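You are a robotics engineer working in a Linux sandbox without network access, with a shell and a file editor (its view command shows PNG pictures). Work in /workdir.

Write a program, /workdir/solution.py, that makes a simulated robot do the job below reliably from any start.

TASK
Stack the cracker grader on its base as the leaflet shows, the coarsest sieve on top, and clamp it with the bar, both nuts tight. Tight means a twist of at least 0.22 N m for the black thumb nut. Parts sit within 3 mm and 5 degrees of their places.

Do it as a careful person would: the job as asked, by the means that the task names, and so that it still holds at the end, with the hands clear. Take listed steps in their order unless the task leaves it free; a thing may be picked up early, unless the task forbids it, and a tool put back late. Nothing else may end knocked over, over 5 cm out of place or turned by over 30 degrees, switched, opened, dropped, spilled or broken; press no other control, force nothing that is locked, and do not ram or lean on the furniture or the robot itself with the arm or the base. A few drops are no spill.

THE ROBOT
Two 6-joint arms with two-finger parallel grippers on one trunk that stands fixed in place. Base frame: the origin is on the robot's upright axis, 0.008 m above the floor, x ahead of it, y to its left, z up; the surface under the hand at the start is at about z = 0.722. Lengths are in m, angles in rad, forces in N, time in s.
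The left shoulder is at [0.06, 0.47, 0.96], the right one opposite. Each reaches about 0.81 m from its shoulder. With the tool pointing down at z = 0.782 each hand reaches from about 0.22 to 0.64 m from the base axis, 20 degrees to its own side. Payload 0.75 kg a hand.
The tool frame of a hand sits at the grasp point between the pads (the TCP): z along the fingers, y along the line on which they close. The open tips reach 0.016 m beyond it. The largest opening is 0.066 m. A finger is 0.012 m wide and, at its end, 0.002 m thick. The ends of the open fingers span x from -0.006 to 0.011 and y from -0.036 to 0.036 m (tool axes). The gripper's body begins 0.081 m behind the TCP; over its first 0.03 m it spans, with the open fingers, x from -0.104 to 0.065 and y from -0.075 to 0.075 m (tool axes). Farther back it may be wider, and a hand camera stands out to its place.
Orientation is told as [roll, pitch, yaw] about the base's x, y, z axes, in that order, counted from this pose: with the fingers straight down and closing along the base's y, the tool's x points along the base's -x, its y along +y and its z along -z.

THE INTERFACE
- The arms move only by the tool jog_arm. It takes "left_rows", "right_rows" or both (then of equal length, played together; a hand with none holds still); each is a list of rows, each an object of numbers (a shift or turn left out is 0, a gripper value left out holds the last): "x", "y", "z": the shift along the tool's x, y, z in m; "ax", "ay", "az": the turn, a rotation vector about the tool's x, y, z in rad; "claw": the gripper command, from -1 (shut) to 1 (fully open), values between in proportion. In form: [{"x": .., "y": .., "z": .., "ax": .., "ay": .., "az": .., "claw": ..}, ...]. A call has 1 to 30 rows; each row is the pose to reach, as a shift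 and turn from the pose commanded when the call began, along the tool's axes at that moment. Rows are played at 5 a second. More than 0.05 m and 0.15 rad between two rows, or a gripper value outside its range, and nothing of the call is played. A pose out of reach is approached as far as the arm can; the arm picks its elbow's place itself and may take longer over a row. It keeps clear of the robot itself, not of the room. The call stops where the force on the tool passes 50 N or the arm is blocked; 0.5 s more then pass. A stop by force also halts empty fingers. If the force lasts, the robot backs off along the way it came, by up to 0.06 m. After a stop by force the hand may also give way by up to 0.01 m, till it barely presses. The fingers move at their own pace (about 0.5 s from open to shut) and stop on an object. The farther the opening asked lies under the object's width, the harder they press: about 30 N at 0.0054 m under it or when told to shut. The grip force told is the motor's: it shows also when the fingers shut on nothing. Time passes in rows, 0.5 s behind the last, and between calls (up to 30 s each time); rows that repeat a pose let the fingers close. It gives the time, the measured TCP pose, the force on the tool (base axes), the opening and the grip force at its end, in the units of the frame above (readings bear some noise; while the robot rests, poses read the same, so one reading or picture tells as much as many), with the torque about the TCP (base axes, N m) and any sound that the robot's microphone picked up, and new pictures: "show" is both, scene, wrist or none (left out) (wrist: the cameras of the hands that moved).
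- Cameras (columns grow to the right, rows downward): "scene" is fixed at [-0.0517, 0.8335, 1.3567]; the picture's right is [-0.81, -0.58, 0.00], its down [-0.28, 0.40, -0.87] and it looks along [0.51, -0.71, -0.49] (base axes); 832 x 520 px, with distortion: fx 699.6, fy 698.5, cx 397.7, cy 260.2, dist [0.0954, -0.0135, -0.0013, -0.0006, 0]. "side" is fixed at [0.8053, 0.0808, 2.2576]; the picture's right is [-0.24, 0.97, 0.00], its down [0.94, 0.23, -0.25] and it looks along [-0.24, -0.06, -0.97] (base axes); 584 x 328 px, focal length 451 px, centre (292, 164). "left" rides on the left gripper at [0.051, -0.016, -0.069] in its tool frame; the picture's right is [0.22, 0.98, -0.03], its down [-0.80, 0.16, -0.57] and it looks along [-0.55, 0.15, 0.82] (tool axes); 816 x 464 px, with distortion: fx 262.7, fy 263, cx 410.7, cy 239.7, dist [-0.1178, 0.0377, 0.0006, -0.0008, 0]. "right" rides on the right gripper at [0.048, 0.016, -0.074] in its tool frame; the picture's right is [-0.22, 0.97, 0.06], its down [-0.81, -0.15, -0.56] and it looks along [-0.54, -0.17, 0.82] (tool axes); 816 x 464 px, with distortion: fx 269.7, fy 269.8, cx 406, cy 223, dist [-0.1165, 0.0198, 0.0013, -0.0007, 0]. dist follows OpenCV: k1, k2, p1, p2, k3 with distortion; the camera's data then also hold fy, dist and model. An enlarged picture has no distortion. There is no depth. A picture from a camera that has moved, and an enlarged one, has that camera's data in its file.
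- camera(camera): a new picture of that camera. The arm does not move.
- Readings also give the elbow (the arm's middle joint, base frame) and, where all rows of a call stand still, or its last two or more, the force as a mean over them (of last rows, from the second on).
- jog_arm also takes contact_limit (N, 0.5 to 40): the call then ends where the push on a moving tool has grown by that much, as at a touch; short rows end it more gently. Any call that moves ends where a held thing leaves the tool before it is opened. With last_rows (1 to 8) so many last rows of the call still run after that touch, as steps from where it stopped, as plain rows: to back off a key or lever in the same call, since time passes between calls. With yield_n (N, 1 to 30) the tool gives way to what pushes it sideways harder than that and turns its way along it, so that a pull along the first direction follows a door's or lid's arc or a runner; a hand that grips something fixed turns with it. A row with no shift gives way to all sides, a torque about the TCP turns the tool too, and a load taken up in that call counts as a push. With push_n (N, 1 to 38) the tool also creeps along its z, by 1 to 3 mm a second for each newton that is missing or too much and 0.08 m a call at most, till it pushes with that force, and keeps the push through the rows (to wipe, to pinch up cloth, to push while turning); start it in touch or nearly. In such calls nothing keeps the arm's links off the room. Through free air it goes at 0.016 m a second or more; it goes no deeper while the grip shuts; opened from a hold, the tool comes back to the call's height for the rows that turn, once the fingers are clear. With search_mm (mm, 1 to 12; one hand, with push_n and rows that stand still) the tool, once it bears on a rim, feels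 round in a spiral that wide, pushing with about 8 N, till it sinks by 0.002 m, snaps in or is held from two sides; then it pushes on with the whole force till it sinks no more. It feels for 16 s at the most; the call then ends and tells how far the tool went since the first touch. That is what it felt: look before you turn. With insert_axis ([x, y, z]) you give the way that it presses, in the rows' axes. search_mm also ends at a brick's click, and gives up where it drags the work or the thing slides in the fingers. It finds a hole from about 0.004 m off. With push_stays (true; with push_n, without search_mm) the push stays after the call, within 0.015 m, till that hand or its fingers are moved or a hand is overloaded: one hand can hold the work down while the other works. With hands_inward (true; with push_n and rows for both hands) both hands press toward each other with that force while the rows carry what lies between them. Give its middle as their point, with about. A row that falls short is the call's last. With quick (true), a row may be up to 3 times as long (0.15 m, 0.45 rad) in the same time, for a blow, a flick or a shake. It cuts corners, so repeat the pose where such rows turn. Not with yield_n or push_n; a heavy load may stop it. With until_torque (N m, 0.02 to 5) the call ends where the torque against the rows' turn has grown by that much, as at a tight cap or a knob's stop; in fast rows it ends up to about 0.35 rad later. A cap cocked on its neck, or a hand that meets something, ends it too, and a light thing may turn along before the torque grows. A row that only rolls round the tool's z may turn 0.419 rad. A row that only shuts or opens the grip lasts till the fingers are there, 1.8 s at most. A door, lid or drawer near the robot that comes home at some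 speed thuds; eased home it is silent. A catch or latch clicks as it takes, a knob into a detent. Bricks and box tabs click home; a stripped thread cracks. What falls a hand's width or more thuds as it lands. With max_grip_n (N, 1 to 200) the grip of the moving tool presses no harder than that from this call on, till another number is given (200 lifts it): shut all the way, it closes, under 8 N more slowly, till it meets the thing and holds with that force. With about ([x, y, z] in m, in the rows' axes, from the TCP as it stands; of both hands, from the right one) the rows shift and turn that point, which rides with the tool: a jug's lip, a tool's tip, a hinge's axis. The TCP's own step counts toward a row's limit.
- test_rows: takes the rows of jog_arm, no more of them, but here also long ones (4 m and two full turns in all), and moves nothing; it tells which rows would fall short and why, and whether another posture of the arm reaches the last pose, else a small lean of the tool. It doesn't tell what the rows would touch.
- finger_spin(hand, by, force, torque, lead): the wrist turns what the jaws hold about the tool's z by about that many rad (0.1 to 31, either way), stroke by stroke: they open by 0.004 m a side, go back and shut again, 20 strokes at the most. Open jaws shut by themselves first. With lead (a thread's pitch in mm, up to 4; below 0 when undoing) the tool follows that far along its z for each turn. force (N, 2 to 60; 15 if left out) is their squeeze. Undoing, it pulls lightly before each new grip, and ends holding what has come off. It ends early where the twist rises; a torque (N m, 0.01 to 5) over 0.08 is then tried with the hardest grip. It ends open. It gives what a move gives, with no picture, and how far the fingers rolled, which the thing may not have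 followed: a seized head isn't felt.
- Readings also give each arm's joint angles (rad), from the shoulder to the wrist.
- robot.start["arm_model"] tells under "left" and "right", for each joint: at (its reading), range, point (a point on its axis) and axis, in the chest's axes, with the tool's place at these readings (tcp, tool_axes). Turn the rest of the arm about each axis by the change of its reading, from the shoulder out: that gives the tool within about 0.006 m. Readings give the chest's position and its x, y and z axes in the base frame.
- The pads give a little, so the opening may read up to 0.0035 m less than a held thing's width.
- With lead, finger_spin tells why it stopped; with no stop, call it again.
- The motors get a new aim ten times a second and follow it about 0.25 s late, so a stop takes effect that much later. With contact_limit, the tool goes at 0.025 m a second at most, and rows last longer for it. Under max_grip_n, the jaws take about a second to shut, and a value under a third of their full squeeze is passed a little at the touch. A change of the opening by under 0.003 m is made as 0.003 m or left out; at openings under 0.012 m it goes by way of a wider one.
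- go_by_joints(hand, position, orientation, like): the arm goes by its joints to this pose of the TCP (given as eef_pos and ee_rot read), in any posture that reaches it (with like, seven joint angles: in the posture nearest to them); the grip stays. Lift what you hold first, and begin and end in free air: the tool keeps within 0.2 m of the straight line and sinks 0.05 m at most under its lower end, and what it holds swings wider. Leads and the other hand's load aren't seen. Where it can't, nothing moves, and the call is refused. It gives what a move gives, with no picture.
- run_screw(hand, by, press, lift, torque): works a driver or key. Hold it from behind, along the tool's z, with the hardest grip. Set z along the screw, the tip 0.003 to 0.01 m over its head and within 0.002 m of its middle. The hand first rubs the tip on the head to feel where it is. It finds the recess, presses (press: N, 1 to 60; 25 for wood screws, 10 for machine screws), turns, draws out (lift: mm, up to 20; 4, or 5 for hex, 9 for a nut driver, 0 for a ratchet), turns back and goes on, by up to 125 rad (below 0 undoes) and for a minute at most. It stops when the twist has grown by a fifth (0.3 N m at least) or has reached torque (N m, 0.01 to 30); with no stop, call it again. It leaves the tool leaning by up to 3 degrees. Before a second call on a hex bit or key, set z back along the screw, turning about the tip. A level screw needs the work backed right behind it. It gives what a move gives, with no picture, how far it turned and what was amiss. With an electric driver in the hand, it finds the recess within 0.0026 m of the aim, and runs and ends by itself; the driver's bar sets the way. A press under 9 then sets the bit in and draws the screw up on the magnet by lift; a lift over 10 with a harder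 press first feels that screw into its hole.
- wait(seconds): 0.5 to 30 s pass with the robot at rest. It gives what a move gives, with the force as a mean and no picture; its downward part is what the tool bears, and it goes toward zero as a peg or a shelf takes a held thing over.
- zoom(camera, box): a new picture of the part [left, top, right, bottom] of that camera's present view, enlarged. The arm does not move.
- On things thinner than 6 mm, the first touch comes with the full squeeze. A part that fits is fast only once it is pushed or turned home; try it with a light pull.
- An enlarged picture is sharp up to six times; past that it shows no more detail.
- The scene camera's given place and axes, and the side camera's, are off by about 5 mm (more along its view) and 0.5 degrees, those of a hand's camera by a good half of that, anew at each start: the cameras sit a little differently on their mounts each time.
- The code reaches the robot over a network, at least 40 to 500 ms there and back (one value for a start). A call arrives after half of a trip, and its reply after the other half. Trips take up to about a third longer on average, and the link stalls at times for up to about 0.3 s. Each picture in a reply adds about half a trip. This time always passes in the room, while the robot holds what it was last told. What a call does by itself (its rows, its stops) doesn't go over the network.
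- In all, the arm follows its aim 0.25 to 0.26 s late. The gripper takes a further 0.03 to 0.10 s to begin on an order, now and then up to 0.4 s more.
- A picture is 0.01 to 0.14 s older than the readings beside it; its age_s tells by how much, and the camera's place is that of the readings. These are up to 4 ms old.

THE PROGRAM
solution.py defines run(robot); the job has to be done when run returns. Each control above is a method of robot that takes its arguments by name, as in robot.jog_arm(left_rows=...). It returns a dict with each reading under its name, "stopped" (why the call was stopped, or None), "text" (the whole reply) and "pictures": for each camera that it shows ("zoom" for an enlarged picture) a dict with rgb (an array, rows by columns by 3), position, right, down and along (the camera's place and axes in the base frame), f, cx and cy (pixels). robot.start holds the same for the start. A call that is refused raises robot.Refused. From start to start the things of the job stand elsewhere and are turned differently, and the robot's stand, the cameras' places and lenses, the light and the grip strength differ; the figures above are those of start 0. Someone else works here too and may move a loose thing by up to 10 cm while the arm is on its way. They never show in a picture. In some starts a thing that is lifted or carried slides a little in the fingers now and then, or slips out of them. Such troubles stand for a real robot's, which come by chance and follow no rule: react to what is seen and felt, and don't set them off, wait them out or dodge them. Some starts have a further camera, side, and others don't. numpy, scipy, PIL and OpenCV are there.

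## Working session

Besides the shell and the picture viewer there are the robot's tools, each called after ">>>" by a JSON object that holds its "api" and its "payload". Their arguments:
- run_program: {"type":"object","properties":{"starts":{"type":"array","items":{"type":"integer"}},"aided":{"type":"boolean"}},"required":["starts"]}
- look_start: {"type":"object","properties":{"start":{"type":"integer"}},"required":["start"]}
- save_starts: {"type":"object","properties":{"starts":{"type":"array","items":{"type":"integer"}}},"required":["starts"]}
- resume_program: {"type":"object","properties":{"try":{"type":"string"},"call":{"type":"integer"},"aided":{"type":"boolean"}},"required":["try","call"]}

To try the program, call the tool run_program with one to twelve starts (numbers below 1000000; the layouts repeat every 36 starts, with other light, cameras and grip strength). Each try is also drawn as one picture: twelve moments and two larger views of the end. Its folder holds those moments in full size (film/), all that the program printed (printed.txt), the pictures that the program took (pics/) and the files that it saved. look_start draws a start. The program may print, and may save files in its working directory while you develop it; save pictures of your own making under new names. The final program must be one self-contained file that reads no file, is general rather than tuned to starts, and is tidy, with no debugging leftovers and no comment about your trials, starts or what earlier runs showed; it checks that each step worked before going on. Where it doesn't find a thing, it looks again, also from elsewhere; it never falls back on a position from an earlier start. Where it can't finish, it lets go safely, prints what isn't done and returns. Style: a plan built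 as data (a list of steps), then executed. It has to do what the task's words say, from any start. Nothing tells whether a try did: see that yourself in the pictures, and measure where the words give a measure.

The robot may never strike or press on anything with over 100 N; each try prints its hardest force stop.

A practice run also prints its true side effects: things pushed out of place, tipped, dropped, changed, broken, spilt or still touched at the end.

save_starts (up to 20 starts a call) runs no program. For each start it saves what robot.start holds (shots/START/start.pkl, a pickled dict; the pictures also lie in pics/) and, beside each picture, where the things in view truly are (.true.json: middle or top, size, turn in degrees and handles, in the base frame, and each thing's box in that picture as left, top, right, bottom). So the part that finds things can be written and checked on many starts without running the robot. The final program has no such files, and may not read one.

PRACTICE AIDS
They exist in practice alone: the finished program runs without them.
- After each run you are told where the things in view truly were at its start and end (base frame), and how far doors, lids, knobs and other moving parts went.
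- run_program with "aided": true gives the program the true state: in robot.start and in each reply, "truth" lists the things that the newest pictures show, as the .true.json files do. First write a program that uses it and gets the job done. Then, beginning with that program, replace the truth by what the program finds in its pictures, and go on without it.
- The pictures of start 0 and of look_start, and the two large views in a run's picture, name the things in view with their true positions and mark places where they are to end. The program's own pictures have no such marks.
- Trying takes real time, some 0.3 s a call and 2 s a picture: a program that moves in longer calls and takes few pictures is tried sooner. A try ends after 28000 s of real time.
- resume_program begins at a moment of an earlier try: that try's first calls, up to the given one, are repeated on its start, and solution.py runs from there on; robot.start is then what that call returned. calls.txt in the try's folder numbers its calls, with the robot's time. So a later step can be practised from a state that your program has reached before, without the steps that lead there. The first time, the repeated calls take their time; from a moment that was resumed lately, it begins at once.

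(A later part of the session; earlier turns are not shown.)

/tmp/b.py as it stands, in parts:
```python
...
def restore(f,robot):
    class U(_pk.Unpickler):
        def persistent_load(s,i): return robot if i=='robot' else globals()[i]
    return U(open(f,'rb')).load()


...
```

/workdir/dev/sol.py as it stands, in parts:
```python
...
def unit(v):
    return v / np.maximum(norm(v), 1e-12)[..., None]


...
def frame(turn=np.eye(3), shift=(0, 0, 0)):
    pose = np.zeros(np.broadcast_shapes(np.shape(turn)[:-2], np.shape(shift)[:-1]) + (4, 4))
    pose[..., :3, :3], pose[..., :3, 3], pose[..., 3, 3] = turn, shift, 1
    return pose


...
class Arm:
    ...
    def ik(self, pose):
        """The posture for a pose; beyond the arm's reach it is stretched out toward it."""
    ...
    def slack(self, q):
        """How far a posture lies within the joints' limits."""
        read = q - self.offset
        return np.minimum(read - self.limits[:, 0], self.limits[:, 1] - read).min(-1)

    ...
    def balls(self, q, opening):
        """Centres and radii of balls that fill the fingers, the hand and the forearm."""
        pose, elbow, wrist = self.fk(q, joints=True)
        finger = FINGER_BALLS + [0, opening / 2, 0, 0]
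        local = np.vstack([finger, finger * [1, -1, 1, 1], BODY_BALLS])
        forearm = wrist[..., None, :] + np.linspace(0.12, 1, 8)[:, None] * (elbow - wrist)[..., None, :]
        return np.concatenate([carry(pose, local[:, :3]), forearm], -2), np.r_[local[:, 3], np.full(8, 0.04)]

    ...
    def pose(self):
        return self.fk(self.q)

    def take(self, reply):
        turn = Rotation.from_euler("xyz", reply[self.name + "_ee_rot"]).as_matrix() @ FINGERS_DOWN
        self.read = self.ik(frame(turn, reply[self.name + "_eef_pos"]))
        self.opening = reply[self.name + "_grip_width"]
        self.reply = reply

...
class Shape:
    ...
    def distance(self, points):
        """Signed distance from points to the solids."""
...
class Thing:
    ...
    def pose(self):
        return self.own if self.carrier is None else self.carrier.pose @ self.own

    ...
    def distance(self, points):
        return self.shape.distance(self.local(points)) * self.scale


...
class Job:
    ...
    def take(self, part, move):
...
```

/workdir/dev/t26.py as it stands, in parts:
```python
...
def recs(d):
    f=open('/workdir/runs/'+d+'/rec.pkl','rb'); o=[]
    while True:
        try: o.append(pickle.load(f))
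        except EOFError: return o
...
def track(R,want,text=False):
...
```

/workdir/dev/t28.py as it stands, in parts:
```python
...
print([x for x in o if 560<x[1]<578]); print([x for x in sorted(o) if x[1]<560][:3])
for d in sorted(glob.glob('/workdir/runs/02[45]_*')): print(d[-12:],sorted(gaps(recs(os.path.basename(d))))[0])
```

```bash
cd /workdir; sed -i 's/|relay\\?|wrench"/"/' dev/sm; dev/sm 028 120 10
```

```text
== 028_start737 680 1439.3 s real time 2355
Trouble at 'start the first nut': the left arm cannot reach
Trouble at 'tighten the first nut': the nut and the base are not seen where they should be
 523 1008 tightened 0.65 gap 0.21 left -0.4 T(501 209 949 y-64 t0) T(414 209 845 y0 t0 s1.047)
 677 1429 tightened 0.42 gap 0.65 left 0.3 T(326 209 949 y-104 t0) T(414 209 845 y0 t0 s1.047)
  end T(414 209 845 y0 t0 s1.047) p(-0.5 0.9|-1 1) f(0.4 0.6|0 1) m(0.1 0.3|0 1) c(-0.6 0.5|-1 1) l(-0.3 0.6|0 1) b(0.7 0.4|0 0)
== 028_start775 637 1360.7 s real time 1966
 470 908 tightened 0.47 gap 0.09 left -0.2 T(358 171 952 y16 t0) T(436 128 847 y-29 t0 s1.056)
 635 1350 tightened 0.53 gap -0.05 left 0.4 T(513 84 952 y-20 t0) T(436 127 847 y-29 t0 s1.056)
  end T(436 127 847 y-29 t0 s1.056) p(-0.7 0.1|-1 0) f(-0.5 0.4|-1 1) m(-0.0 0.8|0 1) c(0.4 -0.2|0 0) l(-0.1 -0.2|-1 0) b(0.8 0.1|0 1)
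== 028_start815 257 508.9 s real time 664
Trouble at 'set the first sieve on the pan': the fine sieve lies badly in the fingers
Trouble at 'set the first sieve on the pan': the fine sieve is not where it was
Trouble at 'set the first sieve on the pan': the right arm cannot reach
Trouble at 'set the first sieve on the pan': the fine sieve lies badly in the fingers
Trouble at 'set the first sieve on the pan': the fine sieve lies badly in the fingers
GAVE UP
  end T(537 113 835 y95 t0 s1.032)
== 028_start855 840 1502.9 s real time 2514
 [call 74 jog_arm ['stopped: stopped in row 8 (left hand): the held thing left the tool; the commanded pose is now the m
Trouble at 'set the pan on the base': the left arm stopped: stopped in row 8 (left hand): the held thing left the tool; 
Trouble at 'set the pan on the base': the pan lies badly in the fingers
Trouble at 'set the coarse sieve on top': the coarse sieve does not go onto its place
 640 1033 tightened 0.47 gap 0.39 left -0.4 T(481 55 911 y-81 t0) T(540 5 818 y-40 t0 s0.926)
 838 1492 tightened 0.40 gap 0.06 left -0.4 T(597 -53 911 y110 t0) T(540 0 818 y-43 t0 s0.926)
  end T(540 0 818 y-43 t0 s0.926) p(0.0 0.9|1 0) f(-0.2 1.3|0 1) m(-0.8 1.9|0 2) c(-1.1 1.9|-1 2) l(-1.9 1.8|-2 2) b(0.1 1.0|0 1)
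== 028_start894 653 1379.8 s real time 2629
 497 946 tightened 0.44 gap 0.20 left 0.8 T(536 110 927 y-29 t0) T(455 100 831 y7 t0 s0.966)
Trouble at 'start the second nut': the nut is not where it was
 651 1366 tightened 0.39 gap 0.09 left -0.6 T(373 89 927 y42 t0) T(454 98 831 y6 t0 s0.966)
  end T(454 98 831 y6 t0 s0.966) p(-0.3 0.3|-1 0) f(-0.4 -0.5|-1 -1) m(-0.4 -1.1|-1 -1) c(-0.6 -1.2|-1 -2) l(-0.1 -1.3|0 -2) b(-1.1 0.1|-1 0)
== 028_start934 652 1406.5 s real time 2021
 [call 323 jog_arm ['stopped: stopped in row 4 (right hand): the held thing left the tool; the commanded pose is now the
Trouble at 'lay the bar over the studs': the right arm stopped: stopped in row 4 (right hand): the held thing left the t
 514 1006 tightened 0.56 gap 0.34 left -0.3 T(531 192 942 y-17 t0) T(474 128 840 y48 t0 s1.020)
 649 1392 tightened 0.39 gap -0.03 left -0.3 T(416 64 942 y34 t0) T(473 127 840 y48 t0 s1.020)
  end T(473 127 840 y48 t0 s1.020) p(0.4 -0.0|1 0) m(0.4 0.4|1 1) f(0.8 0.5|1 1) c(0.3 -0.2|1 0) l(0.9 0.1|1 0) b(0.1 0.2|0 1)
== 028_start948 669 1262.8 s real time 1655
Trouble at 'start the first nut': the nut is not where it was
Trouble at 'tighten the first nut': the nut and the base are not seen where they should be
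Trouble at 'tighten the first nut': the nut and the base are not seen where they should be
Trouble at 'tighten the first nut': the nut and the base are not seen where they should be
Trouble at 'tighten the first nut': the nut is not on its stud
 662 1246 tightened 0.00 gap 0.15 left -3.0 T(464 84 949 y96 t0) T(374 80 843 y3 t0 s1.070)
Trouble at 'tighten the first nut': the nut is not tight on the bar
GAVE UP
  end T(374 80 843 y3 t0 s1.070) p(-0.6 0.2|0 0) f(0.0 -0.3|1 0) m(0.0 -0.0|0 0) c(0.4 -0.3|1 0) l(-0.1 -0.2|0 0) b(0.7 -0.7|1 0)
== 028_start994 565 1239.0 s real time 1821
Trouble at 'set the first sieve on the pan': the medium sieve is not where it was
 441 886 tightened 0.50 gap -0.03 left -0.3 T(456 68 930 y-77 t0) T(371 74 829 y-4 t0 s1.014)
 563 1227 tightened 0.55 gap 0.34 left -0.8 T(286 80 930 y99 t0) T(371 74 829 y-4 t0 s1.014)
  end T(371 74 829 y-4 t0 s1.014) p(-0.1 0.1|0 0) m(-0.4 -0.0|0 0) f(-0.4 0.1|0 0) c(0.4 -0.4|1 0) l(1.0 -0.8|2 -1) b(-0.4 -0.6|0 -1)
```

```bash
cd /workdir && dev/lg 028_start815 | awk '/^STEP 6/,/^GAVE/' | grep -v -E " lower |^ +File|^ +raise|\^\^" | cut -c1-150 | head -48; dev/lg 028_start815 | grep found | head -8
```

```text
STEP 6 set the first sieve on the pan 140 276 cpu 86
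 140 276 relay? direct 2.29 best 2.29 [0.54 0.12 0.81]
 140 276 take fine sieve right effort 2.29 lean 52
 145 299 rec fine sieve 1 [-1.1 0.9 1.9 0. 0. 0. ] out 0.40 match 0.65 blue
 148 303 rec fine sieve 1 [0.15 -0.98 0.09 0. 0. 0. ] out 0.31 match 0.88 blue
 150 305 around fine sieve [-0.3 -0.4 -0.4 -0.2 6.5 -7.8]
 151 306 shut 3.4
 153 308 rec fine sieve 1 [-1.2 -3.1 4.1 7.5 -9. -0. ] out 0.35 match 0.74 pale
 155 310 rec fine sieve 1 [0.6 -0.9 0.2 1.6 -3. -0. ] out 0.42 match 0.82 pale
 162 318 set down [524.1 -329.2 742.2] T(517 -320 756 y-81 t5)
 165 322 rec fine sieve 2 [-0.9 8. 0.6 0. 0. 0. ] out 0.22 match 0.74 blue
Trouble at 'set the first sieve on the pan': the fine sieve lies badly in the fingers
 170 328 relay? direct 2.28 best 2.28 [0.54 0.12 0.81]
 170 328 take fine sieve right effort 2.28 lean 52
 173 337 rec fine sieve 1 [0.1 -1.4 0.4 0. 0. 0. ] out 0.25 match 0.70 blue
 176 341 rec fine sieve 1 [-0.1 -0.5 -1.4 0. 0. 0. ] out 0.13 match 0.23 blue
Trouble at 'set the first sieve on the pan': the fine sieve is not where it was
 193 384 rec fine sieve 3 [-0.5 -0.5 1.2 80.6 -4.8 -0.2] out 0.35 match 0.95 blue
 193 384 found fine sieve [522.9 -319. 739.4] 4.6 T(517 -320 756 y-81 t5)
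 193 384 relay? direct 2.29 best 2.29 [0.54 0.12 0.81]
 193 384 take fine sieve right effort 2.29 lean 52
 196 397 rec fine sieve 1 [-0.22 -0.26 0.22 0. 0. 0. ] out 0.31 match 0.76 blue
 199 400 rec fine sieve 1 [0.46 0. -0.08 0. 0. 0. ] out 0.25 match 0.92 blue
 199 400 around fine sieve [0.4 -0.5 1. 0.6 4.1 0.9]
 200 402 shut 5.0
 202 404 rec fine sieve 1 [1.4 2.1 0.7 0.8 -2. 0. ] out 0.36 match 0.88 blue
 206 423 rec fine sieve 1 [3.6 -6.5 -2. -1.6 0.5 -0. ] out 0.08 match 0.49 blue
 206 423 rec fine sieve 1 [7.6 12.2 -3. 156.1 -81.3 3. ] out 0.32 match 0.96 blue
Trouble at 'set the first sieve on the pan': the right arm cannot reach
Traceback (most recent call last):
<run_path>.Trouble: the right arm cannot reach
 213 441 rec fine sieve 1 [-0.6 4.4 -1.5 8.7 7.1 0. ] out 0.39 match 0.89 blue
 222 452 set down [522. -329.1 736.5] T(516 -330 754 y79 t0)
 225 455 rec fine sieve 2 [-0. -0.7 1.2 0. 0. 0. ] out 0.40 match 0.92 blue
Trouble at 'set the first sieve on the pan': the fine sieve lies badly in the fingers
 229 459 relay? direct 2.29 best 2.29 [0.54 0.12 0.81]
 229 459 take fine sieve right effort 2.29 lean 52
 233 477 rec fine sieve 1 [0. -1.1 0.3 0. 0. 0. ] out 0.42 match 0.75 blue
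 236 480 rec fine sieve 1 [0.09 0.43 -0.01 0. 0. 0. ] out 0.31 match 0.87 blue
 236 480 around fine sieve [-0.8 -0.1 0.1 -1.4 -1.6 3.3]
 237 482 shut 3.1
 239 484 rec fine sieve 1 [-0.9 -2.5 5.9 3.1 -11.6 -0. ] out 0.32 match 0.82 pale
 241 485 rec fine sieve 1 [0.8 -2.9 -0.3 3.3 2.2 0. ] out 0.44 match 0.72 pale
 248 494 set down [526.4 -329.5 743.4] T(519 -316 754 y84 t0)
 251 498 rec fine sieve 2 [-1.2 14. -5.5 0. 0. 0. ] out 0.17 match 0.96 blue
Trouble at 'set the first sieve on the pan': the fine sieve lies badly in the fingers
 51 105 found lid [598. 463.9 735.5] 0.0 T(594 460 750 y86 t0)
 51 105 found coarse sieve [388.9 333.6 734.6] 0.0 T(386 331 754 y-148 t0)
 51 105 found medium sieve [400.6 500.7 735.4] 0.0 T(398 497 754 y-92 t0)
 51 105 found fine sieve [521.3 -329.8 736.1] 0.0 T(515 -330 754 y-87 t0)
 51 105 found pan [518.3 -120. 737.2] 0.0 T(513 -121 754 y-97 t0)
 51 105 found bar [352.9 -141.6 736. ] 0.0 T(348 -142 742 y72 t0)
 51 105 found nut [391.4 -256.4 736.1] 0.0 T(386 -256 743 y31 t0)
 51 105 found nut [550.1 -251.1 736.2] 0.0 T(544 -251 743 y-40 t0)
```

```bash
cd /workdir && dev/lg 028_start948 | awk '/^STEP 12/,/^GAVE/' | grep -v -E " lower |swing" | cut -c1-150 | head -48;  dev/lg 028_start737 | awk '/^STEP 12/,/^STEP 13/' | grep -E "gauge|Troub" | cut -c1-150
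```

```text
STEP 12 tighten the first nut 401 624 cpu 102
 406 640 rec base 1 [-1.1 0.4 0. -0. -0. 11.9] out 0.37 match 0.97 pale
 410 644 rec base 1 [0. 0.1 -0. -0. 0. 1.6] out 0.42 match 0.95 pale
 415 648 around nut [-0. -0. -0.2 5.3 2.6 1.6]
 415 648 wrench left sweep 140 lean 22 left 33.4
 422 690 rec base 1 [0.06 -0.17 0. 0. -0. 0.91] out 0.41 match 0.97 pale
 435 773 rec base 1 [0.09 -0.06 0. 0. 0. 0.65] out 0.40 match 0.94 pale
 445 819 twist 0.01
 458 837 twist 0.13
 467 855 twist 0.43
 471 861 twist 0.57
 481 886 rec base 3 [1.6 -0.1 -0.5 -1.4 -4.4 -1.4] out 0.42 match 0.96 pale
 481 886 base [375.2 80. 731.4] [-0.04 0.1 ] 2.9 1.0707 T(373 80 843 y3 t0 s1.070) p(-0.4 0.3|0 0) f(0.2 -0.2|1 -1) m(0.2 0.1|1 0) c(0.6 -0.0|1 0) l(0
 481 886 gauge nut 0.43 base [0.1 0. 0.1 1.1] miss [-0.4 -0.2 0.2 -0.4 3.7] TM(0 -1 -0.5 t0)
 481 886 gauge nut 0.43 base [0.1 0. 0.1 1.1] miss [-1.2 -0.2 0.3 0.8 5. ] TM(0 -1 -0.5 t0)
Trouble at 'tighten the first nut': the nut and the base are not seen where they should be
 496 922 rec nut 3 [-0.3 0.4 0.4 0.5 4.5 -0. ] out 0.44 match 0.96 black
 503 943 rec base 3 [-0. -0.3 0.5 -0.5 0.7 -1.5] out 0.43 match 0.95 pale
 503 943 base [375.1 79.6 731.8] [0. 0.13] 2.8 1.0707 T(373 80 843 y3 t0 s1.070) p(-0.4 0.4|0 0) f(0.1 -0.1|1 -1) m(0.1 0.2|1 0) c(0.4 -0.0|1 0) l(0.1
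 503 943 gauge nut 0.30 base [0.01 0.02 0.07 0.58] miss [0.2 -0.4 0.2 -15.1 19.2] TM(0 -1 -0.5 t0)
 503 943 gauge nut 0.39 base [0.01 0.02 0.04 0.6 ] miss [-2.8 -0.7 0.3 -25.4 27.4] TM(0 -1 -0.5 t0)
Trouble at 'tighten the first nut': the nut and the base are not seen where they should be
 517 974 rec nut 3 [-0.6 0.9 -0.5 4.3 2.5 -0. ] out 0.43 match 0.95 black
 524 995 rec base 3 [0.16 0.24 -0.16 0.02 -0.95 0.27] out 0.42 match 0.95 pale
 524 995 base [375.3 79.9 731.7] [-0.05 0.13] 2.8 1.0707 T(373 80 843 y3 t0 s1.070) p(-0.5 0.4|0 0) f(0.1 -0.1|1 -1) m(0.1 0.2|1 0) c(0.4 0.0|1 0) l(0
 524 995 gauge nut 0.24 base [0.01 -0.05 0.23 0.91] miss [-0.3 -0.1 0.1 -6.7 16.8] TM(0 -1 -0.5 t0)
 524 995 gauge nut 0.26 base [0.01 -0.05 0.22 0.92] miss [-0.9 -0.2 0.1 -11.3 23.3] TM(0 -1 -0.5 t0)
Trouble at 'tighten the first nut': the nut and the base are not seen where they should be
 538 1026 rec nut 3 [-0.6 0.6 0.2 2.1 7.4 -0. ] out 0.43 match 0.97 black
 545 1048 rec base 3 [-0.09 -0.26 -0.02 -0.03 0.54 -0.31] out 0.42 match 0.94 pale
 545 1048 base [375.2 79.6 731.6] [-0.02 0.13] 2.8 1.0707 T(373 80 843 y3 t0 s1.070) p(-0.4 0.4|0 0) f(0.1 -0.1|1 -1) m(0.1 0.2|1 0) c(0.5 -0.0|1 0) l
 545 1048 gauge nut 0.31 base [-0.04 0.11 0.08 0.97] miss [-0.3 -0.3 0.2 -10.9 19.2] TM(0 -1 -0.5 t0)
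 545 1048 gauge nut 0.82 base [-0.04 0.09 0.05 0.94] miss [-3.6 -0.6 0.3 -16.6 25.3] TM(0 -1 -0.5 t0)
Trouble at 'tighten the first nut': the nut is not on its stud
 559 1080 rec nut 3 [3. 1.3 -0.2 17.5 -24.2 0.2] out 0.42 match 0.94 black
 562 1086 rec base 1 [-0.2 1.4 -0.7 -0. 0. -3.3] out 0.38 match 0.96 pale
 566 1090 rec base 1 [-0.16 -0.51 0.38 -0. 0. 0.85] out 0.35 match 0.95 pale
 567 1091 around nut [-0.2 0.6 -0.3 -4.9 -2.9 -1.2]
 567 1091 wrench left sweep 140 lean 23 left 0.5
 571 1097 twist 0.88
 575 1102 twist -0.66
 581 1111 twist 1.23
 585 1116 twist -1.12
 589 1122 twist 1.06
 593 1128 twist -0.65
 599 1137 twist 1.00
 603 1142 twist -0.82
 608 1149 twist 1.09
 476 891 gauge nut 0.46 base [0. 0.1 0. -1.1] miss [-0.3 0.6 0.4 -3.9 14.7] TM(-1 0 -0.2 t0)
 476 891 gauge nut 0.46 base [0. 0.1 -0. -1.1] miss [-3.2 0.5 0.5 -6.8 26.5] TM(-1 0 -0.2 t0)
Trouble at 'tighten the first nut': the nut and the base are not seen where they should be
 497 947 gauge nut 0.86 base [0.02 0.08 0.05 -0.87] miss [-0.6 0. -0. -10. 7.2] TM(-1 0 -0.2 t0)
 523 1008 gauge nut 0.88 base [0.1 -0. 0. -1.1] miss [-0.7 0.5 0.2 0.6 19.6] TM(-1 0 -0.2 t0)
```

```bash
cd /workdir && ls runs/028_start948/ | grep -E "^d0(481|524)"; python3 -c "
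import cv2,glob,numpy as np
a=[cv2.imread(sorted(glob.glob('runs/028_start948/d0%d_*.jpg'%n))[-2]) for n in(481,524)]
cv2.imwrite('/tmp/v.png',cv2.resize(np.vstack(a),None,fx=.75,fy=.75,interpolation=cv2.INTER_AREA))"; dev/lg 028_start948 | awk '$1>=567 && $1<=590' | cut -c1-120
```

```text
d0481_060.jpg
d0481_061.jpg
d0481_062.jpg
d0524_068.jpg
d0524_069.jpg
d0524_070.jpg
 567 1091 around nut [-0.2 0.6 -0.3 -4.9 -2.9 -1.2]
 567 1091 wrench left sweep 140 lean 23 left 0.5
 568 1092 swing 0.22 left 0.3 open 30.7 T 0.92 [0.4 -0.1 -1.1] Fz 8.7 T(463 85 949 y113 t0) T(373 80 843 y3 t0 s1.070)
 570 1095 swing 0.00 left 0.3 open 41.5 T -0.09 [0. 0.8 3.6] Fz -4.2 T(463 85 949 y113 t0) T(373 80 843 y3 t0 s1.070)
 571 1097 swing 0.22 left 0.3 open 41.5 T 0.04 [-0.86 -0.89 -0.82] Fz 1.8 T(463 85 949 y113 t0) T(373 80 843 y3 t0 s1.07
 571 1097 twist 0.88
 572 1098 swing 0.18 left 0.3 open 30.7 T -0.58 [-0.9 -0.2 -1.2] Fz 5.2 T(463 84 949 y113 t0) T(374 80 843 y3 t0 s1.070)
 574 1100 swing 0.00 left 0.3 open 41.8 T -0.19 [-0.5 -1. 1.9] Fz -4.8 T(463 84 949 y113 t0) T(374 80 843 y3 t0 s1.070)
 575 1102 swing 0.18 left 0.3 open 41.8 T 0.08 [0.9 -0.1 -1.2] Fz 2.5 T(463 84 949 y113 t0) T(374 80 843 y3 t0 s1.070)
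 575 1102 twist -0.66
 576 1103 swing 0.41 left 0.1 open 31.0 T 0.96 [0.4 -0.5 -1.2] Fz 8.0 T(463 84 949 y109 t0) T(374 80 843 y3 t0 s1.070)
 577 1105 swing 0.63 left -0.1 open 30.4 T 0.78 [-2. 0.4 -1.6] Fz 9.5 T(463 84 949 y109 t0) T(374 80 843 y3 t0 s1.070)
 578 1106 swing 0.86 left -0.3 open 30.2 T 1.25 [-2.6 1.3 -1.6] Fz 9.3 T(463 84 949 y103 t0) T(374 80 843 y3 t0 s1.070)
 580 1109 swing 0.61 left -0.3 open 41.2 T -0.08 [0.9 -0.5 1.9] Fz -5.2 T(463 84 949 y102 t0) T(374 80 843 y3 t0 s1.070)
 581 1111 swing 0.86 left -0.3 open 41.2 T 0.02 [-0.11 0.18 0.12] Fz 2.5 T(463 84 949 y102 t0) T(374 80 843 y3 t0 s1.070
 581 1111 twist 1.23
 582 1112 swing 0.71 left -0.2 open 30.2 T -1.06 [0.63 -0.25 -0.42] Fz 5.5 T(463 84 949 y103 t0) T(374 80 843 y3 t0 s1.0
 584 1115 swing 0.46 left -0.2 open 41.2 T -0.05 [0.35 0.67 0.38] Fz -3.5 T(463 84 949 y103 t0) T(374 80 843 y3 t0 s1.07
 585 1116 swing 0.71 left -0.2 open 41.2 T 0.06 [-0.5 -1. -1.6] Fz 0.6 T(463 84 949 y103 t0) T(374 80 843 y3 t0 s1.070)
 585 1116 twist -1.12
 586 1118 swing 0.94 left -0.4 open 30.7 T 1.07 [-1.8 1.1 -1.4] Fz 8.5 T(463 84 949 y102 t0) T(374 80 843 y3 t0 s1.070)
 588 1120 swing 0.69 left -0.4 open 41.5 T -0.00 [0.22 0.43 0.19] Fz -3.4 T(463 84 949 y102 t0) T(374 80 843 y3 t0 s1.07
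 589 1122 swing 0.94 left -0.4 open 41.5 T 0.02 [0.08 -0.48 0.58] Fz 1.8 T(463 84 949 y102 t0) T(374 80 843 y3 t0 s1.070
 589 1122 twist 1.06
 590 1123 swing 0.84 left -0.3 open 30.7 T -0.64 [-0.13 0.07 0.43] Fz 12.7 T(463 84 949 y102 t0) T(374 80 843 y3 t0 s1.0
```

View /tmp/v.png

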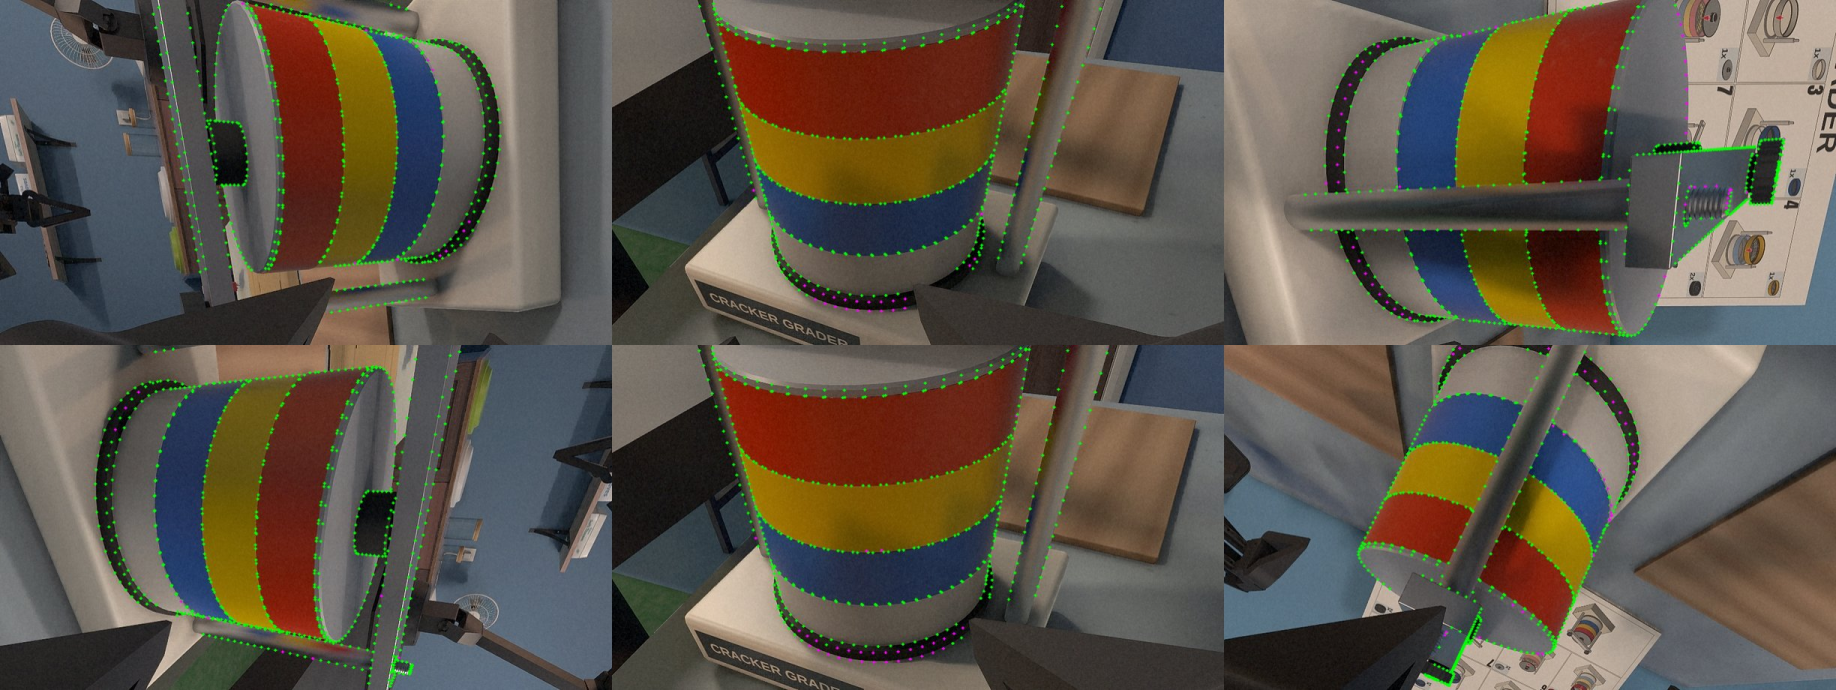

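```bash
cd /workdir && cat > dev/dv <<'EOF'
#!/usr/bin/env python3
# dv run cols scale n1 n2 ... -> /tmp/v.png (last fit drawing of each call)
import cv2,glob,sys,numpy as np
d=sorted(glob.glob('/workdir/runs/'+sys.argv[1]+'*'))[-1]; cols=int(sys.argv[2]); k=float(sys.argv[3]); T=[]
for n in sys.argv[4:]:
    n,_,i=n.partition(':'); im=cv2.imread(sorted(glob.glob(d+'/d%04d_*.jpg'%int(n)))[int(i or -1)])
    for x in range(0,im.shape[1],816): t=im[:,x:x+816].copy(); cv2.putText(t,n,(5,25),0,.9,(0,255,255),2); T.append(t)
while len(T)%cols: T.append(T[0]*0)
cv2.imwrite('/tmp/v.png',cv2.resize(np.vstack([np.hstack(T[i:i+cols]) for i in range(0,len(T),cols)]),None,fx=k,fy=k,interpolation=cv2.INTER_AREA))
EOF
chmod +x dev/dv; dev/dv 028_start815 2 0.9 233 236 239 241
```

```text
(no output)
```

View /tmp/v.png

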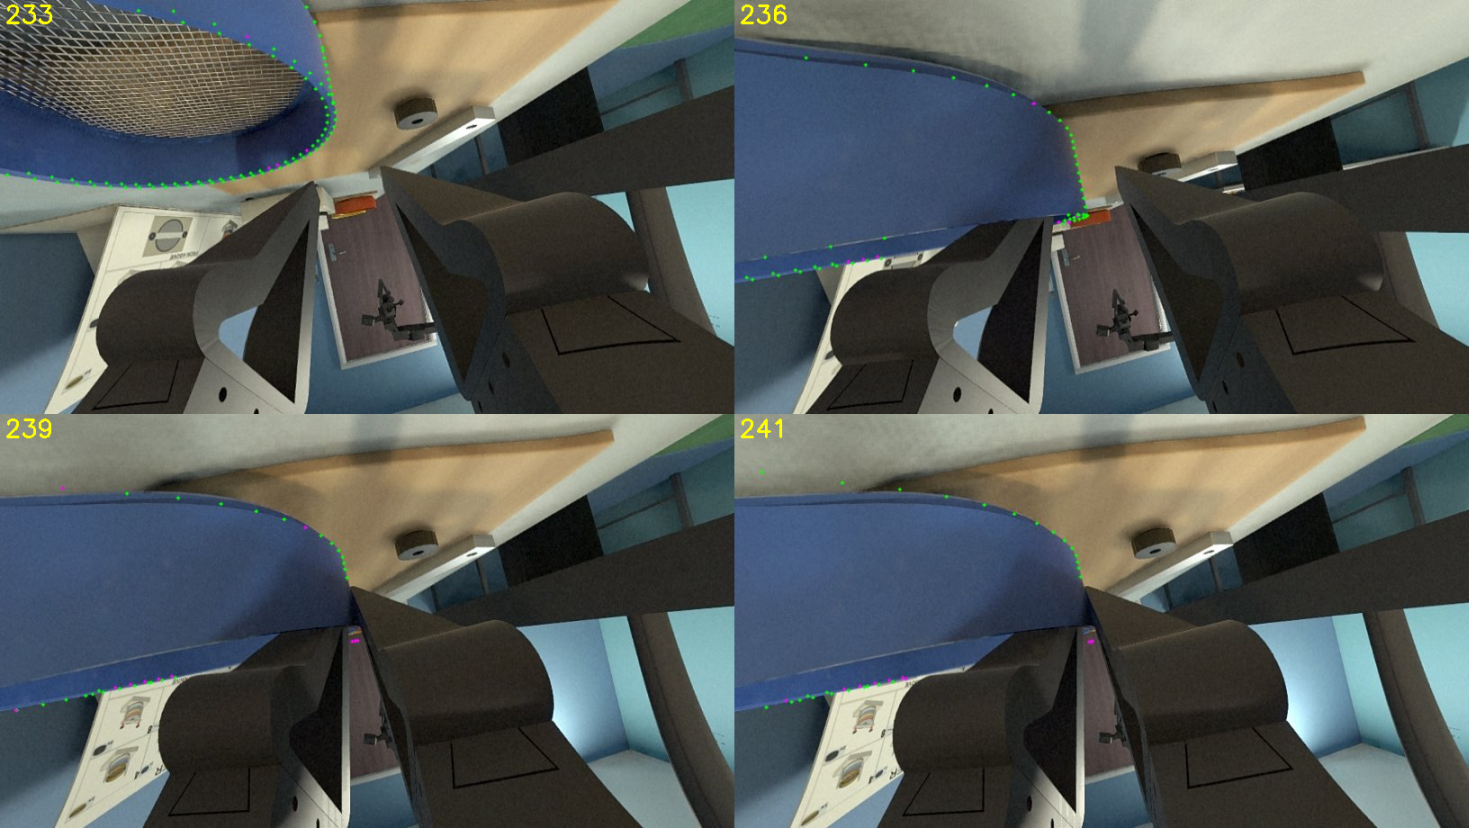

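```bash
cd /workdir && dev/lg 028_start737 | grep -B7 -A9 "left arm cannot reach" | head -17 | grep -v -E "\^\^" | cut -c1-140; echo; dev/lg 028_start855 | awk '/^STEP 5/,/^STEP 6/' | grep -v -E " lower | near | down" | cut -c1-140 | head -22;  dev/lg 028_start855 | awk '/^STEP 8/,/^STEP 9/' | grep -E "gauge|Troub|take|down" | cut -c1-140 | head -44; dev/lg 028_start855 | grep -E "fitted| base \[" | grep -v gauge | sed -E 's/(base \[|T\().*s0.926\)//'
```

```text
 384 610 near 2 [0.6 0.1 2.8]
 385 611 down [0.3 -0.2 3.3]
 386 611 down [1.1 -0.6 2.2]
 387 612 down [0.2 -0. -1.3]
 389 612 gauge nut 0.93 base [1.1 0.2 -0.8 0.7] miss [-1.1 -0.2 -1.3 2.1 3.7] TM(-0 0 -1.8 t0)
 391 621 wrench left sweep 180 lean 15 left 35.3
 393 629 swing 3.14 left 32.2 open 30.4 T 0.06 [-1.6 0.2 0. ] Fz -5.7 T(502 209 955 y-121 t0) T(414 209 845 y0 t0 s1.047)
Trouble at 'start the first nut': the left arm cannot reach
Traceback (most recent call last):
 File "solution.py", line 1536, in let_go
 arm.back_off()
 File "solution.py", line 279, in back_off
 self.glide(goals[np.minimum(self.slack(self.ik(goals)), 0).argmax()])
 File "solution.py", line 273, in glide
 raise Trouble(f"the {self.name} arm cannot reach")

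STEP 5 set the pan on the base 61 147 cpu 76
 61 147 take pan left effort 2.02 lean 30
 65 157 rec pan 1 [0.3 0.2 -2.1 0. 0. 0. ] out 0.40 match 0.89 pale
 69 160 rec pan 1 [0.14 -0.21 0.1 0. 0. 0. ] out 0.31 match 0.92 pale
 70 161 around pan [-0.6 0.3 -1.1 -5.3 -3.2 3.2]
 71 162 shut 2.1
 73 164 rec pan 1 [3.7 2.9 -0.5 2.3 -3.1 -0. ] out 0.46 match 0.93 pale
 [call 74 jog_arm ['stopped: stopped in row 8 (left hand): the held thing left the tool; the commanded pose is now the measured one', 'stopp
Trouble at 'set the pan on the base': the left arm stopped: stopped in row 8 (left hand): the held thing left the tool; the commanded pose i
 88 191 rec pan 3 [-2.1 1.3 0.6 1.1 -1. 0. ] out 0.40 match 0.97 pale
 88 191 found pan [657.5 293.8 738.3] 0.0 T(649 295 747 y60 t0)
 88 191 take pan left effort 2.05 lean 30
 91 199 rec pan 1 [-0.54 -0.45 -0.84 0. 0. 0. ] out 0.38 match 0.89 pale
 94 202 rec pan 1 [-0.09 -0.13 -0.1 0. 0. 0. ] out 0.28 match 0.87 pale
 95 203 around pan [0.1 -0. 0.6 2.7 -0.5 -0.2]
 96 204 shut 1.8
 98 205 rec pan 1 [4.7 3.4 1.2 -2.7 -3.2 -0. ] out 0.40 match 0.93 pale
 100 206 rec pan 1 [-0.1 0.1 -0.1 0.1 -1.5 0. ] out 0.43 match 0.93 pale
 111 218 rec pan 2 [1. -0.2 -2.7 0. 0. 0. ] out 0.43 match 0.93 pale
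Trouble at 'set the pan on the base': the pan lies badly in the fingers
 115 221 take pan left effort 2.05 lean 30
 118 224 rec pan 1 [0.12 0.16 0.42 0. 0. 0. ] out 0.36 match 0.91 pale
 250 379 take coarse sieve left effort 0.78 lean 30
 272 420 gauge coarse sieve 0.87 base [-0.5 -0.2 -0.5 -5.3] miss [1.4 1.2 14.1 -1.5 -23.9] TM(2 1 14.0 t1)
 282 429 down [-1.1 -1.1 8.3]
 283 430 down [-1.2 -1.2 8.4]
 284 430 down [-1.3 -1.1 8.1]
 286 430 gauge coarse sieve 0.88 base [0.1 0.3 -0.2 -1.8] miss [-2.2 -2. 8. -2.3 7.2] TM(-1 -2 8.0 t0)
 291 435 gauge coarse sieve 0.87 base [0.14 -0.06 -0.03 -0.38] miss [-0.3 2. 10.4 12.9 2.2] TM(0 2 11.0 t1)
 303 444 down [-0.2 -0.2 7.8]
 304 445 down [0.2 0.5 5.5]
 305 446 down [0.2 0.1 5.5]
 306 447 down [0.5 -0.3 6. ]
 307 448 down [0.9 -0. 4.9]
 308 448 down [0.9 -0. 4.4]
 309 449 down [-0.3 0.4 1.1]
 310 450 down [0.1 -2.6 6.1]
 312 450 gauge coarse sieve 0.89 base [0.1 0.4 -0. 1.1] miss [-0.6 -4.4 6.3 -14.6 -13.8] TM(0 -4 6.0 t1)
 317 454 gauge coarse sieve 0.85 base [0.1 -0.3 -0.1 1.4] miss [0.2 2.5 15.3 10.1 -4.3] TM(1 2 16.0 t1)
 327 462 down [-1. -0.4 6.7]
 328 463 down [-1. -1.1 4.9]
 329 464 down [-1.2 -1. 4. ]
 330 465 down [-1.3 -1.5 4.2]
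 331 466 down [-1.6 -1.8 3.9]
 332 466 down [-1.7 -1.7 3.8]
 334 466 gauge coarse sieve 0.86 base [0.07 0.45 -0.36 -0.28] miss [-2.7 -3.5 4.5 -5.5 6.6] TM(-2 -3 4.0 t0)
 347 487 set down [455.4 386. 736.1] T(446 386 747 y77 t0)
Trouble at 'set the coarse sieve on top': the coarse sieve does not go onto its place
 354 495 take coarse sieve left effort 0.78 lean 30
 374 519 gauge coarse sieve 0.87 base [0.03 0.42 -0.05 0.58] miss [-1.9 0. 15.1 7.5 -3.7] TM(-2 1 15.0 t1)
 379 524 down [0.8 -0.6 9.5]
 380 525 down [-0.2 -0.2 5.4]
 381 526 down [0.3 -0. 5.1]
 382 526 down [0.5 -0.7 4.4]
 383 527 down [-0.39 0.14 0.95]
 384 528 down [0.13 0.1 0.67]
 385 529 down [0.37 -0.19 0.78]
 386 530 down [0.82 -0.68 0.51]
 388 530 gauge coarse sieve 0.84 base [-0.3 0.4 -0.2 1.4] miss [-0. -2.8 0.7 -4.3 -2.9] TM(0 -2 0.0 t0)
 396 536 gauge coarse sieve 0.83 base [-0. -0.6 0.4 -2.5] miss [0.3 0.7 -0.6 -1.4 -1.4] TM(0 1 0.0 t0)
 61 147 
 161 265 fitted pan  p(-0.2 0.8|0 1)
 204 316 fitted fine sieve  p(-0.6 0.0|0 0) f(-0.3 -0.4|1 0)
 250 379 fitted medium sieve  p(-0.1 0.3|0 0) f(0.1 0.1|0 -1) m(-0.5 -0.8|0 -1)
 396 536 fitted coarse sieve  p(-0.5 -1.3|-1 0) f(-0.3 -1.2|-1 -1) m(-0.4 -0.5|-1 0) c(0.3 0.7|0 1)
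 440 591 fitted lid  p(-0.2 -0.2|-1 0) f(0.1 -0.4|-1 -1) m(0.2 0.5|0 0) c(-0.4 0.6|-1 1) l(-1.2 0.5|-1 1)
 506 687 fitted bar  p(-0.1 -0.3|-1 0) f(-0.3 -0.7|-1 -1) m(-0.6 0.4|0 0) c(-0.6 0.3|-1 1) l(-1.4 0.6|-1 1) b(-0.0 -1.2|0 -1)
 640 1033  p(-0.6 -0.3|0 -1) f(-0.4 -0.5|0 -1) m(-0.3 0.5|0 0) c(-0.6 0.5|0 1) l(-1.4 0.5|-1 1) b(0.0 1.1|0 1)
 838 1492  p(0.0 0.9|1 0) f(-0.2 1.3|0 1) m(-0.8 1.9|0 2) c(-1.1 1.9|-1 2) l(-1.9 1.8|-2 2) b(0.1 1.0|0 1)
```

```bash
cd /workdir/dev && cat > t27.py <<'EOF'
from t26 import *
R=recs('028_start737'); track(R,range(392,399)); j=restore('/workdir/runs/028_start737/step11.pkl',None); a=j.arms[0]; print(a.offset)
a.take(R[395][2]); goals = frame(shift=0.03 * unit(np.linspace(Z, -a.pose[:3, 2], 4))) @ a.pose; print(a.q,a.ik(goals),a.slack(a.ik(goals)))
R=recs('028_start855'); track(R,[*range(303,311),*range(327,333)])
j=restore('/workdir/runs/028_start855/step8.pkl',None); a=j.arms[0]
for n in (309,310,332,386):
    a.take(R[n][2]); c,r=a.balls(a.q,a.opening); d=j.base.distance(c)-r; print(n,d.argmin(),d.min()*1000,R[n][2]['left_force'])
EOF
python3 t27.py | sed -E 's/ +/ /g'; cat ../src/c_view.py | sed -n 1,75p
```

```text
392 l 30 627.2 q [-0.45 0.93 0.57 -0.22 1.81 2.29] aim-read [-3. -6. -7. 5. -3. 5.] d [ 1.1 -1.3 4.6] 
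393 l 5 628.8 q [-0.48 1. 0.44 -0.16 1.92 2.62] aim-read [ -2. -3. -13. 2. 2. 4.] d [ 1.1 -1.3 4.8] 
394 l 1 629.6 q [-0.48 1. 0.44 -0.15 1.92 2.62] aim-read [ -0. -30. 1. -2. -1. -4.] d [-0.7 -0.2 15.1] 
395 l 1 630.6 q [-0.48 1. 0.44 -0.15 1.92 2.62] aim-read [ -0. -30. 1. -2. -1. -4.] d [-0.7 -0.2 15.1] 
396 l 1 631.4 q [-0.48 1. 0.44 -0.15 1.92 2.62] aim-read [ -0. -30. -0. -1. -0. -0.] d [-0.7 -0.2 15.1] 
397 l 1 632.2 q [-0.48 1. 0.44 -0.15 1.92 2.62] aim-read [ -0. -30. -0. -1. -0. -0.] d [-0.7 -0.2 15.1] 
398 l 30 639.1 q [-0.16 0.25 1.16 -0.11 1.66 1.22] aim-read [ 2. -41. 4. 2. -3. -2.] d [-6.1 2.2 14.4] 
[-0.01 -0. -0. 0.03 0. 0. ]
[-0.48 1. 0.44 -0.12 1.93 2.62] [[-0.48 1.07 0.21 -0.13 2.09 2.6 ]
 [-0.48 1.11 0.13 -0.14 2.12 2.6 ]
 [-0.48 1.17 0. -0.14 2.19 2.59]
 [-0.48 1.17 0. -0.14 2.19 2.59]] [-0.17 -0.25 -0.38 -0.38]
303 l 1 444.4 q [-0.7 1.06 0.69 -0.43 1.09 -2.13] aim-read [ -2. -55. -2. 3. -8. -4.] d [ 3.5 -3.9 35.1] 
304 l 1 445.2 q [-0.7 1.06 0.71 -0.43 1.07 -2.13] aim-read [ -3. -52. -9. 4. -1. -4.] d [ 3.3 -4.2 35.8] 
305 l 1 446.0 q [-0.7 1.06 0.71 -0.43 1.07 -2.13] aim-read [ -4. -53. -1. 4. -9. -2.] d [ 3.1 -4.3 34. ] 
306 l 1 446.8 q [-0.71 1.06 0.71 -0.43 1.07 -2.14] aim-read [ -4. -52. 3. 2. -11. -1.] d [ 2.6 -4.1 32.1] 
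307 l 1 447.6 q [-0.7 1.06 0.71 -0.43 1.06 -2.13] aim-read [ -4. -53. 5. 2. -10. -2.] d [ 1.9 -4. 31.7] 
308 l 1 448.4 q [-0.7 1.06 0.71 -0.43 1.06 -2.13] aim-read [ -5. -53. 9. 3. -12. -2.] d [ 1.1 -4. 30.6] 
309 l 1 449.1 q [-0.71 1.06 0.72 -0.43 1.05 -2.13] aim-read [ -4. -53. 2. 2. -6. -2.] d [ 1.6 -4.3 32.3] 
310 l 1 449.9 q [-0.7 1.07 0.68 -0.44 1.09 -2.1 ] aim-read [ 3. -14. -8. -3. 5. 4.] d [ 2.5 -0.3 11.2] 
327 l 1 462.4 q [-0.69 1.09 0.64 -0.45 1.16 -2.07] aim-read [ 6. -1. -20. 5. 3. -1.] d [6.2 0.6 7.1] 
328 l 1 463.2 q [-0.69 1.1 0.63 -0.45 1.16 -2.07] aim-read [ 9. -1. -21. 4. 5. 8.] d [7. 1.8 7.1] 
329 l 1 464.0 q [-0.69 1.1 0.63 -0.45 1.16 -2.07] aim-read [ 10. -0. -19. 5. 2. 12.] d [8. 2.7 6.2] 
330 l 1 464.8 q [-0.69 1.1 0.63 -0.45 1.16 -2.06] aim-read [ 12. 3. -20. 8. 2. 14.] d [9.1 3.9 4.3] 
331 l 1 465.5 q [-0.69 1.1 0.63 -0.45 1.17 -2.06] aim-read [ 15. 2. -14. 8. -4. 16.] d [10.3 5.4 2.9] 
332 l 1 466.3 q [-0.69 1.1 0.63 -0.45 1.17 -2.06] aim-read [ 18. 6. -15. 8. -3. 20.] d [11.7 6.8 1.3] 
309 27 3.74694677775117 [15.4, -12.5, -3.4]
310 11 2.4234092099064166 [-18.9, 15.4, -0.1]
332 11 -0.9504143593218172 [-12.3, 3.3, 5.6]
386 27 4.079243184752406 [4.5, -3.1, 6.0]
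# ---------------------------------------------------------------- pictures and calibration

class View:
    """A picture from a hand's camera, with the posture it was taken in."""

    def __init__(self, arm, picture, balls=()):
        self.arm, self.rgb, self.opening, self.balls = arm, np.asarray(picture["rgb"]), arm.opening, balls
        self.focal = np.array([picture["f"], picture.get("fy", picture["f"])], float)
        self.centre = np.array([picture["cx"], picture["cy"]]) - 0.5
        self.dist = np.array(picture.get("dist", np.zeros(5)), float)
        self.size = np.array(self.rgb.shape[1::-1])
        radii = np.linspace(1, 2.6, 33)
        self.field = radii[np.cumprod(1 + 3 * self.dist[0] * radii ** 2 + 5 * self.dist[1] * radii ** 4 > 0.05) > 0].max()
        self.read = arm.ik(told_camera_pose(picture) @ inv(arm.told_mount))
        self.locate()
        self.free = self.past_fingers(1.5 * MM) > 0

    def locate(self, error=np.zeros(6)):
        self.pose = nudged(self.arm.fk(self.read + self.arm.offset) @ self.arm.mount, error)

    def lens(self, local):
        """Pixels of points in the camera's axes."""
        xy = local[..., :2] / np.maximum(local[..., 2:], 1e-3)
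        beyond = np.maximum(norm(xy) / self.field, 1)[..., None]
        x, y = np.moveaxis(xy / beyond, -1, 0)
        k1, k2, p1, p2, k3 = self.dist
        r2 = x * x + y * y
        radial = 1 + r2 * (k1 + r2 * (k2 + r2 * k3))
        bent = np.stack([x * radial + 2 * p1 * x * y + p2 * (r2 + 2 * x * x),
                         y * radial + 2 * p2 * x * y + p1 * (r2 + 2 * y * y)], -1)
        return bent * beyond * self.focal + self.centre

    def project(self, points):
        return self.lens((points - self.pose[:3, 3]) @ self.pose[:3, :3])

    def rays(self, pixels):
        matrix = np.array([[self.focal[0], 0, self.centre[0]], [0, self.focal[1], self.centre[1]], [0, 0, 1]])
        return cv2.undistortPointsIter(pixels[:, None], matrix, self.dist, None, None, (3, 40, 1e-8))[:, 0]

    def past_fingers(self, margin):
        """Mask of the pixels that the hand's own fingers, grown by `margin`, leave free."""
        mask = np.ones(self.rgb.shape[:2], np.uint8)
        grown = (FINGER[:, None] + margin * np.vstack([np.eye(3), -np.eye(3)])).reshape(-1, 3) + Y * self.opening / 2
        for side in (1, -1):
            pixels = self.lens(carry(inv(self.arm.mount), grown * [1, side, 1]))
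            cv2.fillConvexPoly(mask, cv2.convexHull(np.clip(pixels, -3e4, 3e4).astype(np.int32)), 0)
        return mask

    def shows(self, points):
        """Which points lie in the picture, clear of the hand's own fingers."""
        pixels = np.round(self.project(points)).astype(int)
        inside = np.all((pixels > 3) & (pixels < self.size - 4), -1) & ((points - self.pose[:3, 3]) @ self.pose[:3, 2] > 0.02)
        return inside & self.free[pixels[..., 1] * inside, pixels[..., 0] * inside]

    def sees(self, points, things, own=None):
        return self.shows(points) & ~hidden_by(things, self.balls, self.pose[:3, 3], points, own)

    def blurred(self, width):
        return cv2.GaussianBlur(self.rgb.astype(np.float32), (0, 0), width)

    def colours(self, points):
        pixels = self.project(points).astype(np.float32).reshape(len(points), -1, 2)
        return cv2.remap(self.rgb, pixels, None, cv2.INTER_LINEAR).reshape(points.shape).astype(np.float32)


def features(view):
    """Rays to the distinct spots of a picture, and how each looks."""
    sift = cv2.SIFT_create(1200, contrastThreshold=0.012, enable_precise_upscale=True)
    spots, looks = sift.detectAndCompute(cv2.cvtColor(view.rgb, cv2.COLOR_RGB2GRAY), view.past_fingers(5 * MM))
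    if len(spots) < 2:
        return np.tile(Z, (2, 1)), np.zeros((2, 128), np.float32)
    return np.c_[view.rays(np.array([s.pt for s in spots])), np.ones(len(spots))], np.sqrt(looks / looks.sum(1)[:, None])


def tracks(views, found, gate):
```

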